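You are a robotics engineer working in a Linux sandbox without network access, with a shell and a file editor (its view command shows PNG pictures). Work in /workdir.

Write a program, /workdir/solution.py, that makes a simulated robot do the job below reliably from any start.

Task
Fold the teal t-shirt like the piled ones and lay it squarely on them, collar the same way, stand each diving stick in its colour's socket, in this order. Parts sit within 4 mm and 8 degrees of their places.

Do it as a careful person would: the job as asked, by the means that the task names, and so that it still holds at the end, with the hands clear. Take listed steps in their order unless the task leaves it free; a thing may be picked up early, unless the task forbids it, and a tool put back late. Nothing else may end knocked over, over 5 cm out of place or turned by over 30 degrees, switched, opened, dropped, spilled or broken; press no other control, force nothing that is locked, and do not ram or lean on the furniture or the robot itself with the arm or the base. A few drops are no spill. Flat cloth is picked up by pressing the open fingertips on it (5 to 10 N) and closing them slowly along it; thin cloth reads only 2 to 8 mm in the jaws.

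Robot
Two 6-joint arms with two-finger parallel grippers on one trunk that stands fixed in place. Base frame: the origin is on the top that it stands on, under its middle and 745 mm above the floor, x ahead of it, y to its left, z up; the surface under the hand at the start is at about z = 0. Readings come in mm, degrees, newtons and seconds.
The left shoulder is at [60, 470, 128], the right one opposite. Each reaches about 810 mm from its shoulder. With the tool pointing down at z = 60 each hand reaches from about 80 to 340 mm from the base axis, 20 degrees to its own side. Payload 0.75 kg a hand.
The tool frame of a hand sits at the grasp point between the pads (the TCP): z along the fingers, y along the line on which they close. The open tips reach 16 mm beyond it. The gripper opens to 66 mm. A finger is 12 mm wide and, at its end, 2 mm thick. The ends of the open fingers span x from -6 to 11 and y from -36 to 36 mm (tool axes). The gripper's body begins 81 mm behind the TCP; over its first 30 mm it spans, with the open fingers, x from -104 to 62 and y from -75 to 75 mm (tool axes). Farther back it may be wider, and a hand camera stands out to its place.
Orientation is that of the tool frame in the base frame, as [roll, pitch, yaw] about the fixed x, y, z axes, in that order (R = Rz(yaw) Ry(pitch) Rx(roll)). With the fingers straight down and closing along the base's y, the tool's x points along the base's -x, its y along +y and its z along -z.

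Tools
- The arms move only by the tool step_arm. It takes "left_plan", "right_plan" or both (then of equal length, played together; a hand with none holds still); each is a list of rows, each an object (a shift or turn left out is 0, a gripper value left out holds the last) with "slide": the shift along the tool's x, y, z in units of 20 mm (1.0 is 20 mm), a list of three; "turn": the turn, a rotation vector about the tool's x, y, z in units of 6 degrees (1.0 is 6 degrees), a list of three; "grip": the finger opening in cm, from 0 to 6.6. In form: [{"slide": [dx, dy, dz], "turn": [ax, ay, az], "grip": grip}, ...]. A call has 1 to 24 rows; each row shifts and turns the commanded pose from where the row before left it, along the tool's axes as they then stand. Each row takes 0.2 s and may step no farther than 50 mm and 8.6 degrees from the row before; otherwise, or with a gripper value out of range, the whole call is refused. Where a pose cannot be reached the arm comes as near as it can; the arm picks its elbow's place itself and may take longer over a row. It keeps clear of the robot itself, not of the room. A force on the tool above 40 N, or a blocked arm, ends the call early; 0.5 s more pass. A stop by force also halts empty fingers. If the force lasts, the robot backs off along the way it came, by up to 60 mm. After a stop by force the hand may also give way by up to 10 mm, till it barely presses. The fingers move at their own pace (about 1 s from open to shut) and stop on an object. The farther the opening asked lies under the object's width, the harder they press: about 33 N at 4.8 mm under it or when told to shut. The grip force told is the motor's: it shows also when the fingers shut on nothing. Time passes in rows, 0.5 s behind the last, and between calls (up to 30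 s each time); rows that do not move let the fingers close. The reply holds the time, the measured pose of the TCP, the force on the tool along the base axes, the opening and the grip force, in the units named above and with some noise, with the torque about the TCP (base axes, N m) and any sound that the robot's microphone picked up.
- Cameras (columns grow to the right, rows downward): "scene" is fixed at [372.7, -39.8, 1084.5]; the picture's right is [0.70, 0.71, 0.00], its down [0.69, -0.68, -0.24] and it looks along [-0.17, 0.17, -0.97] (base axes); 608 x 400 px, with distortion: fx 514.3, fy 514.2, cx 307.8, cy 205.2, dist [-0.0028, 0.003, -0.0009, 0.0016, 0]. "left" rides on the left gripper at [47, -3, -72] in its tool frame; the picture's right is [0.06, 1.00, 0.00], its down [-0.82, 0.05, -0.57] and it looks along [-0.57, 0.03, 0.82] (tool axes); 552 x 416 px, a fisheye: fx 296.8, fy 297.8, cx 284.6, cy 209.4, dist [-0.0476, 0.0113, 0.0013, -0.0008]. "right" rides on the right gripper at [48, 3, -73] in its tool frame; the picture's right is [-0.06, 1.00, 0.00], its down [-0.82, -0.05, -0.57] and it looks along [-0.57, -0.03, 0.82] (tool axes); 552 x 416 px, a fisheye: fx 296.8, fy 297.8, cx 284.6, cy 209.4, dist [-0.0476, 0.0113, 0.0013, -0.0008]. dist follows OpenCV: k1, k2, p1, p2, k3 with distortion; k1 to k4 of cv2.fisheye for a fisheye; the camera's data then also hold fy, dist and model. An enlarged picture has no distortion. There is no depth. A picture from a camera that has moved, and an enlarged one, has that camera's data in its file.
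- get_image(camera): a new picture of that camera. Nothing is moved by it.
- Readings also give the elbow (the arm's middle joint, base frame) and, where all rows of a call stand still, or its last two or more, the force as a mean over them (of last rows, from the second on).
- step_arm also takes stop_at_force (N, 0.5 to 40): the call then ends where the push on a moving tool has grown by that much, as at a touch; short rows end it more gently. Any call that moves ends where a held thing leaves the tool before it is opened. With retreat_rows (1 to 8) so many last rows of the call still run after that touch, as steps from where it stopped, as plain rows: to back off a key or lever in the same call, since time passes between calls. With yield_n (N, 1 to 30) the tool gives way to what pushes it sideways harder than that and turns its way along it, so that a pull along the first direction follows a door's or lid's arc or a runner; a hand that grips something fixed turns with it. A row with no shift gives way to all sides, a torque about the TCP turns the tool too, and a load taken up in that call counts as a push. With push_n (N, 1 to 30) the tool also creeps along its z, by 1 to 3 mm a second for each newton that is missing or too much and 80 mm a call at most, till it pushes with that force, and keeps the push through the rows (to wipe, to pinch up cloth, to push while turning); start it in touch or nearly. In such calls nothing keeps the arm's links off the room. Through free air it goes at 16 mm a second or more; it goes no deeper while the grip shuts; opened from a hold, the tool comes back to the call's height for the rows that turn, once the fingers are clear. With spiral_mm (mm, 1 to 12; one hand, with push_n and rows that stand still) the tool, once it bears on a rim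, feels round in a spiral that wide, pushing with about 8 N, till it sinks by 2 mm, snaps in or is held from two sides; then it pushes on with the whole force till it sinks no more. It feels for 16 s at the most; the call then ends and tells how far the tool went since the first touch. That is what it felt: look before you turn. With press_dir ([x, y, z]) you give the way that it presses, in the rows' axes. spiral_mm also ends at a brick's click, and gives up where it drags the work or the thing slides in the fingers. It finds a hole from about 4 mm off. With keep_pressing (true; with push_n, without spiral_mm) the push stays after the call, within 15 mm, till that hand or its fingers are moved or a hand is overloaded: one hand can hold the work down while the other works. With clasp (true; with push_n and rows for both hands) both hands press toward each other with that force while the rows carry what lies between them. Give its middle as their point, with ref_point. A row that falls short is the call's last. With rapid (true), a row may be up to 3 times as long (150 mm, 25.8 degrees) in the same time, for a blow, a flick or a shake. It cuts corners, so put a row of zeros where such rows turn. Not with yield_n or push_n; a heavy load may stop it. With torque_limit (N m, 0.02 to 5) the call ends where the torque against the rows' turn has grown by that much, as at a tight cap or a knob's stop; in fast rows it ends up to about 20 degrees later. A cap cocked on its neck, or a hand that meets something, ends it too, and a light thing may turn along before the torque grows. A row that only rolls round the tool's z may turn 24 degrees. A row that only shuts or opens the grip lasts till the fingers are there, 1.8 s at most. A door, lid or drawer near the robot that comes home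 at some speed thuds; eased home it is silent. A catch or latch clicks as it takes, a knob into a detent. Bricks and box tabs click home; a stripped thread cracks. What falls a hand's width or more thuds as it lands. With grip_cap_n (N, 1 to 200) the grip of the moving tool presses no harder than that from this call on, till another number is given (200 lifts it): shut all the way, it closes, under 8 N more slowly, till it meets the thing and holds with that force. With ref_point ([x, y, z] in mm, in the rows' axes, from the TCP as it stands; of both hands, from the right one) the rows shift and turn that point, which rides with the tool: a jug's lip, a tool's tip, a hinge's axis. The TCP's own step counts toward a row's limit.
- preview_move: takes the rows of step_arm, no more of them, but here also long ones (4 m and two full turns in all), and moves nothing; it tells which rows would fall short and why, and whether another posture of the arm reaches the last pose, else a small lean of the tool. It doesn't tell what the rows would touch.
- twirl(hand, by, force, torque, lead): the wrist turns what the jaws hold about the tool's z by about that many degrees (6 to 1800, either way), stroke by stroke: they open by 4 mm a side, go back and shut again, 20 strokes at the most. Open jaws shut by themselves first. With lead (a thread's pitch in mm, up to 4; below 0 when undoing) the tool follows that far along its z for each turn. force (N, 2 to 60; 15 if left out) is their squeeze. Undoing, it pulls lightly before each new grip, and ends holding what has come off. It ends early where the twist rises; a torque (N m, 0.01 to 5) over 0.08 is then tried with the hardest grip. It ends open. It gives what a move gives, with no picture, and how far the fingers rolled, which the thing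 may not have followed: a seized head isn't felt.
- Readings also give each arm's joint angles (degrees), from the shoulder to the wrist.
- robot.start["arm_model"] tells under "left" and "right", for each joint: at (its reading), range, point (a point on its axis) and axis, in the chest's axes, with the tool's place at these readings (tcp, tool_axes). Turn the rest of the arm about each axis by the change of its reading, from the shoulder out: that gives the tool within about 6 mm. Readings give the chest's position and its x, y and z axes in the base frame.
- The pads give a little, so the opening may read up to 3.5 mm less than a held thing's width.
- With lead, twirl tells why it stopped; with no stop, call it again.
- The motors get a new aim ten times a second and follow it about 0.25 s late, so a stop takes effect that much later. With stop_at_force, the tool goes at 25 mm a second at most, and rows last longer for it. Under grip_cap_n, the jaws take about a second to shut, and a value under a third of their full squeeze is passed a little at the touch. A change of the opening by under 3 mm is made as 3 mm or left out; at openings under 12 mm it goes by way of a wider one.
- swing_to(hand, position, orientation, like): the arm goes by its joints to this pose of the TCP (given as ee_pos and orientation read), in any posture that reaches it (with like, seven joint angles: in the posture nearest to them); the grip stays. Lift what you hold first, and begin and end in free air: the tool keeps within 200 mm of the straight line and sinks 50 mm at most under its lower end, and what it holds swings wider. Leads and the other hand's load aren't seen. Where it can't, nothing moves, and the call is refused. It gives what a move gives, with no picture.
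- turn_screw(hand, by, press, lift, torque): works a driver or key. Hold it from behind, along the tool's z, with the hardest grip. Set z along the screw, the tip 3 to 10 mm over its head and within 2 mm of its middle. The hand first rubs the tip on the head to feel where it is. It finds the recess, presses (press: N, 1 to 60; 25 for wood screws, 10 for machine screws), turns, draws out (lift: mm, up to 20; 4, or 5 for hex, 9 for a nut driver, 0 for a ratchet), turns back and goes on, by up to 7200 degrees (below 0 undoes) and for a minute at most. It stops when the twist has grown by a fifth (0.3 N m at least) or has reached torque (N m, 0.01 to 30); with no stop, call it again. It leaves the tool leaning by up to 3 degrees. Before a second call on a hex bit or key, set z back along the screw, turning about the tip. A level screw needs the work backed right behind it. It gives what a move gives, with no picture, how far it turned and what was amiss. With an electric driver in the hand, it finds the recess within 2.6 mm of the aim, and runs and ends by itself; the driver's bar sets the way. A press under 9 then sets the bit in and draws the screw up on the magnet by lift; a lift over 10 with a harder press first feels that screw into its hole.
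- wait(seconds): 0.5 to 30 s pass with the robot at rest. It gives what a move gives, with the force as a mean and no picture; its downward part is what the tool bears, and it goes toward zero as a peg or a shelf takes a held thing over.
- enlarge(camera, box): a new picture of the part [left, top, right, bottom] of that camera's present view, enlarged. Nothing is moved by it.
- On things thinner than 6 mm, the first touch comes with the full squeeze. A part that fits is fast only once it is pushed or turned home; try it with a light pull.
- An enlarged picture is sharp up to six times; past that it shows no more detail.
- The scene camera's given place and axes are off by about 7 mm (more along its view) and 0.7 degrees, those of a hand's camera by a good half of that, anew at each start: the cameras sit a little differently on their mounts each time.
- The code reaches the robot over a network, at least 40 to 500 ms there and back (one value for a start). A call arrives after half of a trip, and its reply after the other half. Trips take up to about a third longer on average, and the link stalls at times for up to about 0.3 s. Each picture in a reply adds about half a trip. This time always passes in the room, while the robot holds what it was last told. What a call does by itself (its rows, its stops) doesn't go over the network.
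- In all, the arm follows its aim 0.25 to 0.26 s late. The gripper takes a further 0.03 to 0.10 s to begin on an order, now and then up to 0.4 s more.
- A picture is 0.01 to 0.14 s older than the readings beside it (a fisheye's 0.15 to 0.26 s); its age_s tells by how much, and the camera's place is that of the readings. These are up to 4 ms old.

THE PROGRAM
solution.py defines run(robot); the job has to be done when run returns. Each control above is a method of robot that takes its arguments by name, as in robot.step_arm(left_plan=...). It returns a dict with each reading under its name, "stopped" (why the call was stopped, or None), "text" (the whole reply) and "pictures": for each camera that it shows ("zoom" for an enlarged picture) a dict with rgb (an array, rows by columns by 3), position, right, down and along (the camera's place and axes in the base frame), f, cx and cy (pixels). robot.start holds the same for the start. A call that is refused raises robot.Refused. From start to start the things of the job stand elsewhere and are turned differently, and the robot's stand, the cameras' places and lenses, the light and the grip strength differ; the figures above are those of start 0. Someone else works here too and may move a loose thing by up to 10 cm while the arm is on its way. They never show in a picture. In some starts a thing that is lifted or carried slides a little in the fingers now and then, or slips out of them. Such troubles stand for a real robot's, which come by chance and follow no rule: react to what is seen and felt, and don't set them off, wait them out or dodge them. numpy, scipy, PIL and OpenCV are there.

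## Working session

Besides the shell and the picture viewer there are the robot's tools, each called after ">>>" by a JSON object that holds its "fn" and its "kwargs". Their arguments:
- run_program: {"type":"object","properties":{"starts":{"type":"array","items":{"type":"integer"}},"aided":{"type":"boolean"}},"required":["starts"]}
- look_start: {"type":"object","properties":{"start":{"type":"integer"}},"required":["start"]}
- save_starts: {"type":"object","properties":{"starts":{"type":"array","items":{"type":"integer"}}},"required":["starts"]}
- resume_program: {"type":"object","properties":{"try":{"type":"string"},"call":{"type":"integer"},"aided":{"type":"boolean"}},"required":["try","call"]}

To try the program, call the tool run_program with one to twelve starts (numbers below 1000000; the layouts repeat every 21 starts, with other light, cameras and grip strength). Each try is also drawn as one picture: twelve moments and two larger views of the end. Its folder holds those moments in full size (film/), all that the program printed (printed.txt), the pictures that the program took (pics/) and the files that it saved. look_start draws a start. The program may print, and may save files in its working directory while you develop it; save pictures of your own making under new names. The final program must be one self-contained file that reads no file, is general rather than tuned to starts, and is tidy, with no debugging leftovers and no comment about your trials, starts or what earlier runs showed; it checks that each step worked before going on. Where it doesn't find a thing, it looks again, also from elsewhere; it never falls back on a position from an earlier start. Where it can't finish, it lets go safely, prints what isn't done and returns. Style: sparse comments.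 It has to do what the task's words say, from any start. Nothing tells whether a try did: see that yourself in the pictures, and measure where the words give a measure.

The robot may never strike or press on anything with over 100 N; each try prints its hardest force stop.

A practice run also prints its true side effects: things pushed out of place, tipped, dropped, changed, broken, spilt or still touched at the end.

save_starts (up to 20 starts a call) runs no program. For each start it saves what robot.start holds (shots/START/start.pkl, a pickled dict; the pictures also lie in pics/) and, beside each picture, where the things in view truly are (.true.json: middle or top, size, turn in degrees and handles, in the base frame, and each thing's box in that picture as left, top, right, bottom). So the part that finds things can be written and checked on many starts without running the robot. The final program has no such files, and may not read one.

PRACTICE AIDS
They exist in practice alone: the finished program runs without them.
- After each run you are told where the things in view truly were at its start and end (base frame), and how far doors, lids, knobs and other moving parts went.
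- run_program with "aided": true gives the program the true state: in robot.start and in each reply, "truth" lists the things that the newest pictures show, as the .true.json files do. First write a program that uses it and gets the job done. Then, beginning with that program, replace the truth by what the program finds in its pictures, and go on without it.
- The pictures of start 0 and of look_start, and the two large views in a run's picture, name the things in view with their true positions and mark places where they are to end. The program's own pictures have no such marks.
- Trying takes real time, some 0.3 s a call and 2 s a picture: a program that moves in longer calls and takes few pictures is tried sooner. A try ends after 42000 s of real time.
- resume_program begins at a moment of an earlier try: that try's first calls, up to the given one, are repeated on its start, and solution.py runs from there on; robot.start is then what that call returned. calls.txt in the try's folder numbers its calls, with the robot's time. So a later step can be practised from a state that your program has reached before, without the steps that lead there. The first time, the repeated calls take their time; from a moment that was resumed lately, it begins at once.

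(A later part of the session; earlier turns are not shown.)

View /tmp/a.png

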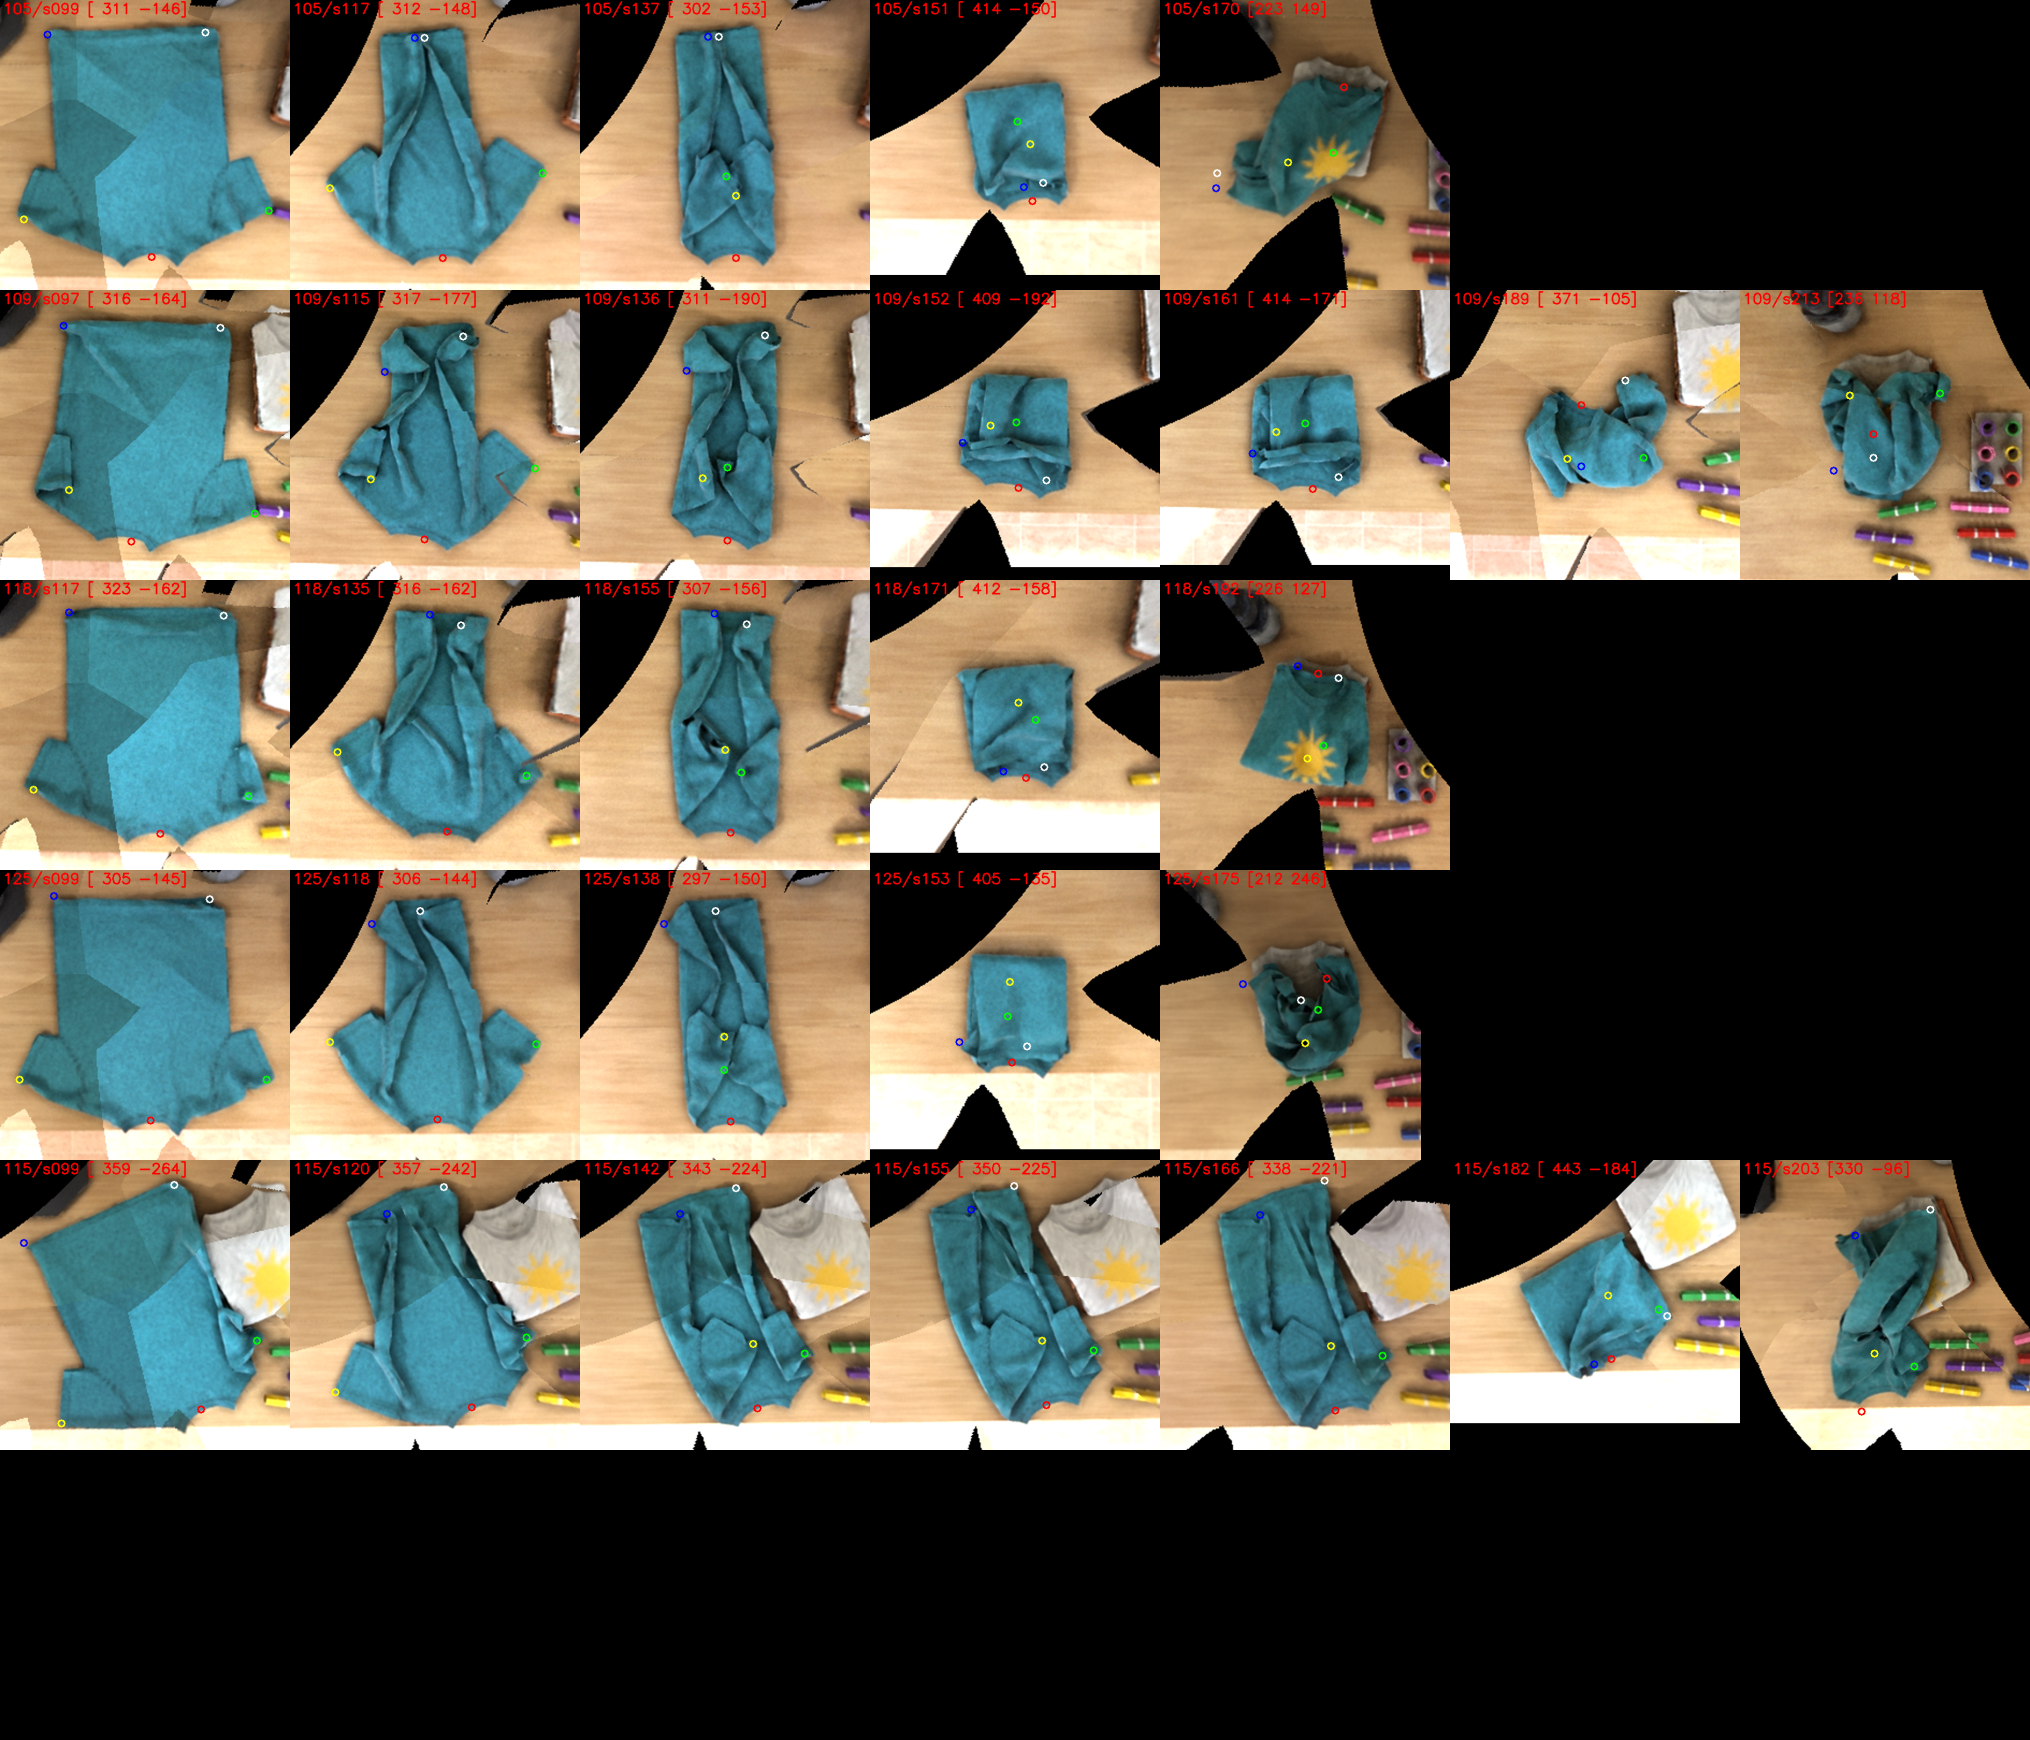

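View /tmp/b.png

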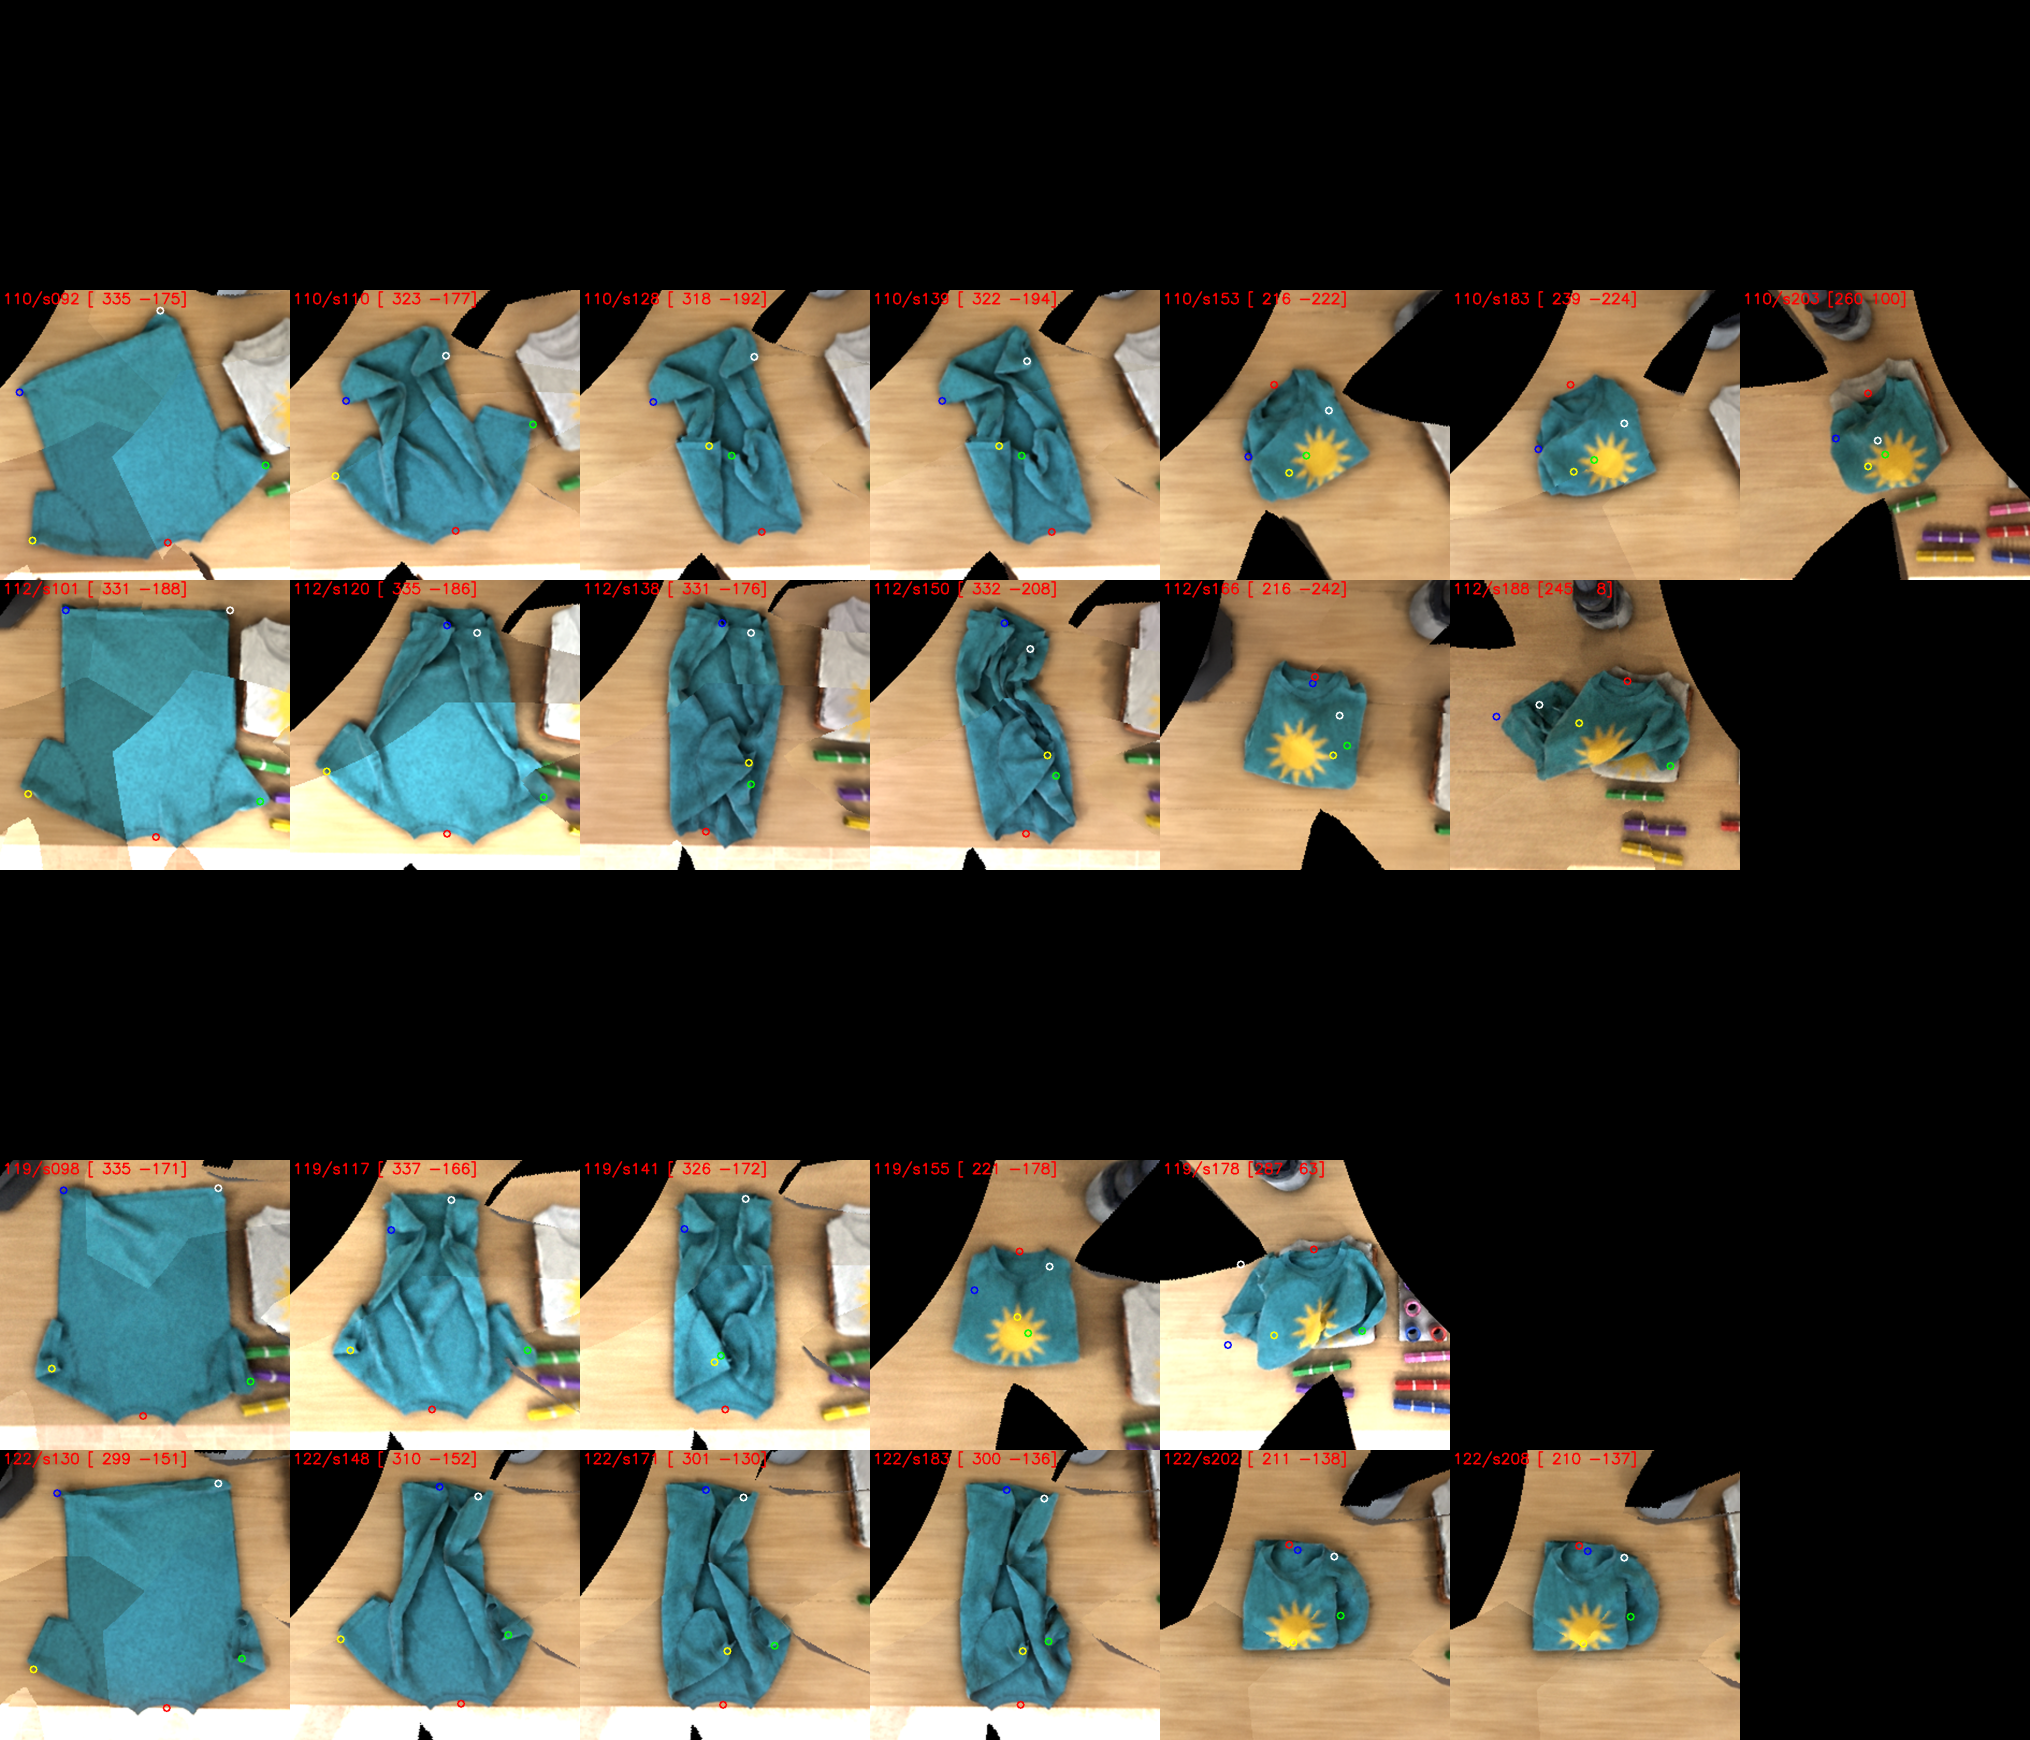

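```bash
cd /workdir/dev/src; wc -l *.py; cat d_cloth.py
```

```text
  482 a_core.py
  131 b_marks.py
  225 c_sight.py
  182 d_cloth.py
  389 e_shirt.py
  336 f_sticks.py
   40 z_main.py
 1785 total


# ---------------------------------------------------------------- handling cloth

DIPS = (-10, 5, 20, 30, 38, 44, 50, 56, 62, 70, 80, 90, 100, 110, 125, 140, 155, 170)
LEANS = vec(list(itertools.product(range(-60, 61, 15), DIPS, range(-80, 81, 20))))
LEAN_FRAMES = vec([aim(twist, dip) @ spin("x", side) for twist, dip, side in LEANS])
TRAIL, COMB = 40.0, 35.0
V = dict(trail=40, comb=35, low=8, first=(70, 70), line=(72, 72), ahead=(0, 0), half=-1, over=42)  #D


class Upset(Trouble):
    """The cloth has slipped, or is not where it was seen."""


def off_pile(pile, points):
    s, w = np.moveaxis(pile.local(points), -1, 0)
    return np.maximum(np.abs(s - PILE_LENGTH / 2) - PILE_LENGTH / 2, np.abs(w) - PILE_WIDTH / 2)


class Hands:
    """Pinches cloth, carries it and lets it go. Places are those of the fingertips.

    A grip is a point of the cloth's edge and the direction along which the fingers are to close.
    """

    def __init__(self, rig, pile, refuge, table_end):
        self.rig, self.pile, self.refuge, self.table_end = rig, pile, refuge, table_end

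    def spot(self, shirt, edge, depth):
        """Where to pinch: that far inside the edge, or farther, so as not to straddle the pile's side or the table's."""
        for more in range(0, 60, 4):
            p = shirt.inset(edge, depth + more)
            if not -14 < off_pile(self.pile, p) < 22 and (p[0] < self.table_end - 14 or more > 24):
                break
        return at(p, PILE_TOP * (off_pile(self.pile, p) < 0))

    def attitudes(self, hand, path, azimuths, partner=None, last_axis=None):
        """Cost and tool frames of the smoothest clear way along a path that begins with a pinch."""
        arm, steps, total, before = self.rig.arms[hand], [], None, None
        for i, tips in enumerate(path):
            frames = spin("z", azimuths[i]) @ LEAN_FRAMES
            places = tips - frames[..., 2] * TIP
            q, ok = arm.comfortable(places, frames)
            hull = hull_of(places, frames)
            gaps = [arm.room(places, frames) - 8, (hull[..., 2] - PILE_TOP * (off_pile(self.pile, hull) < 12)).min(1)]
            if partner is not None:
                gaps.append((((tips + partner[i]) / 2 - hull) @ unit(partner[i] - tips)).min(1) * 1.5 + 6)
            cost = ((((LEANS - (0, 90, 0)) / (25, 45, 40 if i else 1)) ** 2).sum(1) + 200 * ~ok
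                    + 100 * (gaps[0] < 0) + 100 * (gaps[1] < 10) + (np.maximum(22 - vec(gaps), 0) ** 2).sum(0) / 30
                    + np.maximum(42 - q[:, 2], 0) ** 2 / 40)
            if last_axis is not None and i == len(path) - 1:
                cost += 25 * ((frames[..., 2] - last_axis) ** 2).sum(1)
            keep = np.argsort(cost)[:400]
            state = np.c_[q[keep, 3:] / 35, frames[keep].reshape(-1, 9) * 2]
            sums = total[:, None] + cdist(before, state, "sqeuclidean") if i else np.zeros((1, len(keep)))
            steps.append((frames[keep], sums.argmin(0)))
            total, before = sums.min(0) + cost[keep], state
        chosen, k = [], total.argmin()
        for frames, links in reversed(steps):
            chosen.insert(0, frames[k])
            k = links[k]
        return total.min(), chosen

    def gets_at(self, hand, place, closing):
        return min(self.attitudes(hand, [place + UP * 6], [closing + flip])[0] for flip in (90, -90)) < 100

    def transport(self, shirt, grips, legs, opening, depth, stride, turning=False):
        """Pinch, follow each leg's waypoints (a place for each hand), and let go.

        Where the cloth is turned over, the fingers trail at the end and comb out the pinched edge.
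        """
        TRAIL, COMB = V['trail'], V['comb']  #D
        path, ends = [vec([self.spot(shirt, edge, depth) + UP * 6 for edge, _ in grips.values()])], [1]
        for leg in legs:
            for point in vec(leg).reshape(len(leg), -1, 3):
                path += list(np.linspace(path[-1], point, int(norm(point - path[-1], axis=1).max() / 70) + 2)[1:])
            ends.append(len(path))
        path = vec(path)
        path[1:, :, 2] = np.maximum(path[1:, :, 2], (PILE_TOP + 14) * (off_pile(self.pile, path[1:]) < 25))
        line, onward = heading((path[:, 0] - path[:, -1]).T), at(unit((path[-1] - path[-3])[0, :2]), 0)
        last_axis = aim(heading(-onward), 90 - TRAIL)[:, 2] if turning else None
        poses = {}
        for k, (hand, (_, closing)) in enumerate(grips.items()):
            partner = path[:, 1 - k] if len(grips) > 1 else None
            cost, frames = min((self.attitudes(hand, path[:, k], closing + flip + line - line[0], partner, last_axis)
                                for flip in (90, -90)), key=lambda option: option[0])
            poses[hand] = [by_tips(p, frame) for p, frame in zip(path[:, k], frames)]
            self.rig.log('  plan', hand, 'cost', cost, 'far', round(self.rig.arms[hand].distance(path[0, k])), 'dips', [round(np.degrees(np.arcsin(-f[2, 2]))) for f in frames], 'trail', round(np.degrees(np.arcsin(frames[-1][:, 2] @ -onward))))  #D
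        self.pinch(shirt, grips, {h: poses[h][0][1] for h in grips}, opening, depth)
        for i, j in zip(ends, ends[1:]):
            self.carry({h: [(p + UP * 5 * (i == 1), f) for p, f in poses[h][i:j]] for h in grips},
                       stride=stride, rest=3 * (j < len(path)))
        self.rig.settle(6, 1, **{h: poses[h][-1] for h in grips})
        self.rig.log('   goal', *[path[-1, k] for k in range(len(grips))], 'off', *[self.rig.tips(h) - path[-1, k] for k, h in enumerate(grips)])  #D
        self.release(list(grips), opening * 0.75, onward * COMB * turning)

    def pinch(self, shirt, grips, frames, opening, depth):
        rig, seen = self.rig, {}

        def lowered(hand, cloth):
            frame = frames[hand]
            return by_tips(self.spot(cloth, grips[hand][0], depth) + UP * (2 + 9 * abs(frame[2, 0])), frame)

        if not all(rig.arms[hand].reaches(lowered(hand, shirt)) for hand in grips):
            raise Upset("the cloth lies out of reach")
        for hand in sorted(grips, reverse=True):
            p, frame = lowered(hand, shirt)
            rig.move(**{hand: (p - frame[:, 2] * 40 + UP * 45, frame, opening)}, rest=1)
            seen[hand] = revised(shirt, rig.look(hand), shirt.height)
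            rig.log('  hover', hand, 'edge off', seen[hand].depth(grips[hand][0]), 'shift', (lowered(hand, seen[hand])[0] - p)[:2])  #D
            if abs(seen[hand].depth(grips[hand][0])) > 26:
                self.withdraw(list(seen))
                raise Upset("the shirt has been moved")
        empty = list(grips)
        for _ in range(3):
            poses = {hand: lowered(hand, seen[hand]) for hand in empty}
            rig.move(**{h: [(p + UP * 25, frame, opening), (p, frame)] for h, (p, frame) in poses.items()})
            if any(norm(rig.pose(h)[0] - p) > 35 for h, (p, _) in poses.items()):
                rig.state('astray', poses)  #D
                break
            for hand, (p, _) in poses.items():
                rig.log('   want', hand, tips_of(poses[hand]), 'at', rig.tips(hand))  #D
                self.close_on(hand, p, opening)
            empty = [hand for hand in empty if not self.holds(hand)]
            if not empty:
                return
            depth, opening = depth + 7, min(opening + 14, 60)
            rig.grip(empty, opening, 1)
            rig.move(**{hand: (rig.pose(hand)[0] + UP * 30, frames[hand]) for hand in empty})
        self.release(list(grips), opening)
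        raise Upset("the fingers did not take the cloth")

    def close_on(self, hand, goal, opening):
        """Press the open fingertips on the cloth and close them along it."""
        rig = self.rig
        here, frame = rig.pose(hand)
        off = at(goal - here, 0)
        rows = [row(frame.T @ off * min(1, 15 / (norm(off) + 1e-9)))] + [row()] * (4 + int(abs(here[2] - goal[2]) / 6))
        rows += [row(((-1) ** i, 0, 0), opening=opening * i / 4) for i in (3, 2, 1, 0)]
        done = rig.step({hand: rows}, push_n=6, press_dir=(frame.T @ -UP).tolist())
        rig.state('shut', [hand])  #D
        if not done or rig.last[hand + "_grasp_force"] < 3:
            rig.grip([hand], 0, 1)
            rig.state('shut again', [hand])  #D

    def holds(self, hand):
        return 0.9 < self.rig.width(hand) < 20

    def carry(self, poses, **options):
        done = self.rig.move(**poses, **options)
        self.rig.state('carried', poses)  #D
        if not done or not all(self.holds(hand) for hand in poses):
            self.put_down(list(poses))
            raise Upset("the shirt slipped out of the fingers")

    def put_down(self, hands):
        """Lay what still hangs from a hand on the free part of the table, with the held corner drawn out."""
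        rig, holding = self.rig, [hand for hand in hands if self.holds(hand)][-1:]
        self.release([hand for hand in hands if hand not in holding], 40)
        for hand in holding:
            height, toward = rig.tips(hand)[2], rig.arms[hand].toward(self.refuge)
            if height > 150:
                rig.move(**{h: park(rig, h) for h in hands if h != hand})
                rig.move(**{hand: [by_tips(at(self.refuge + bearing(toward) * ahead, z), aim(toward, dip))
                                   for ahead, z, dip in ((60, height + 60, 25), (20, 160, 40), (-110, 60, 55))]})
            self.release([hand], 40)

    def release(self, hands, opening, onward=0):
        if hands:
            self.rig.grip(hands, opening, 1)
            self.withdraw(hands, onward)

    def withdraw(self, hands, onward=0):
        away = {}
        for hand in hands:
            p, frame = self.rig.pose(hand)
            if self.rig.arms[hand].room(p + onward, frame) > 0:
                p = p + onward
            back = p - frame[:, 2] * 25 + UP * 25
            away[hand] = [(p, frame), (back, frame), (at(back - frame[:, 2] * 30, max(back[2] + 40, 160)), frame, 66)]
        self.rig.move(**away, stride=32)
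```

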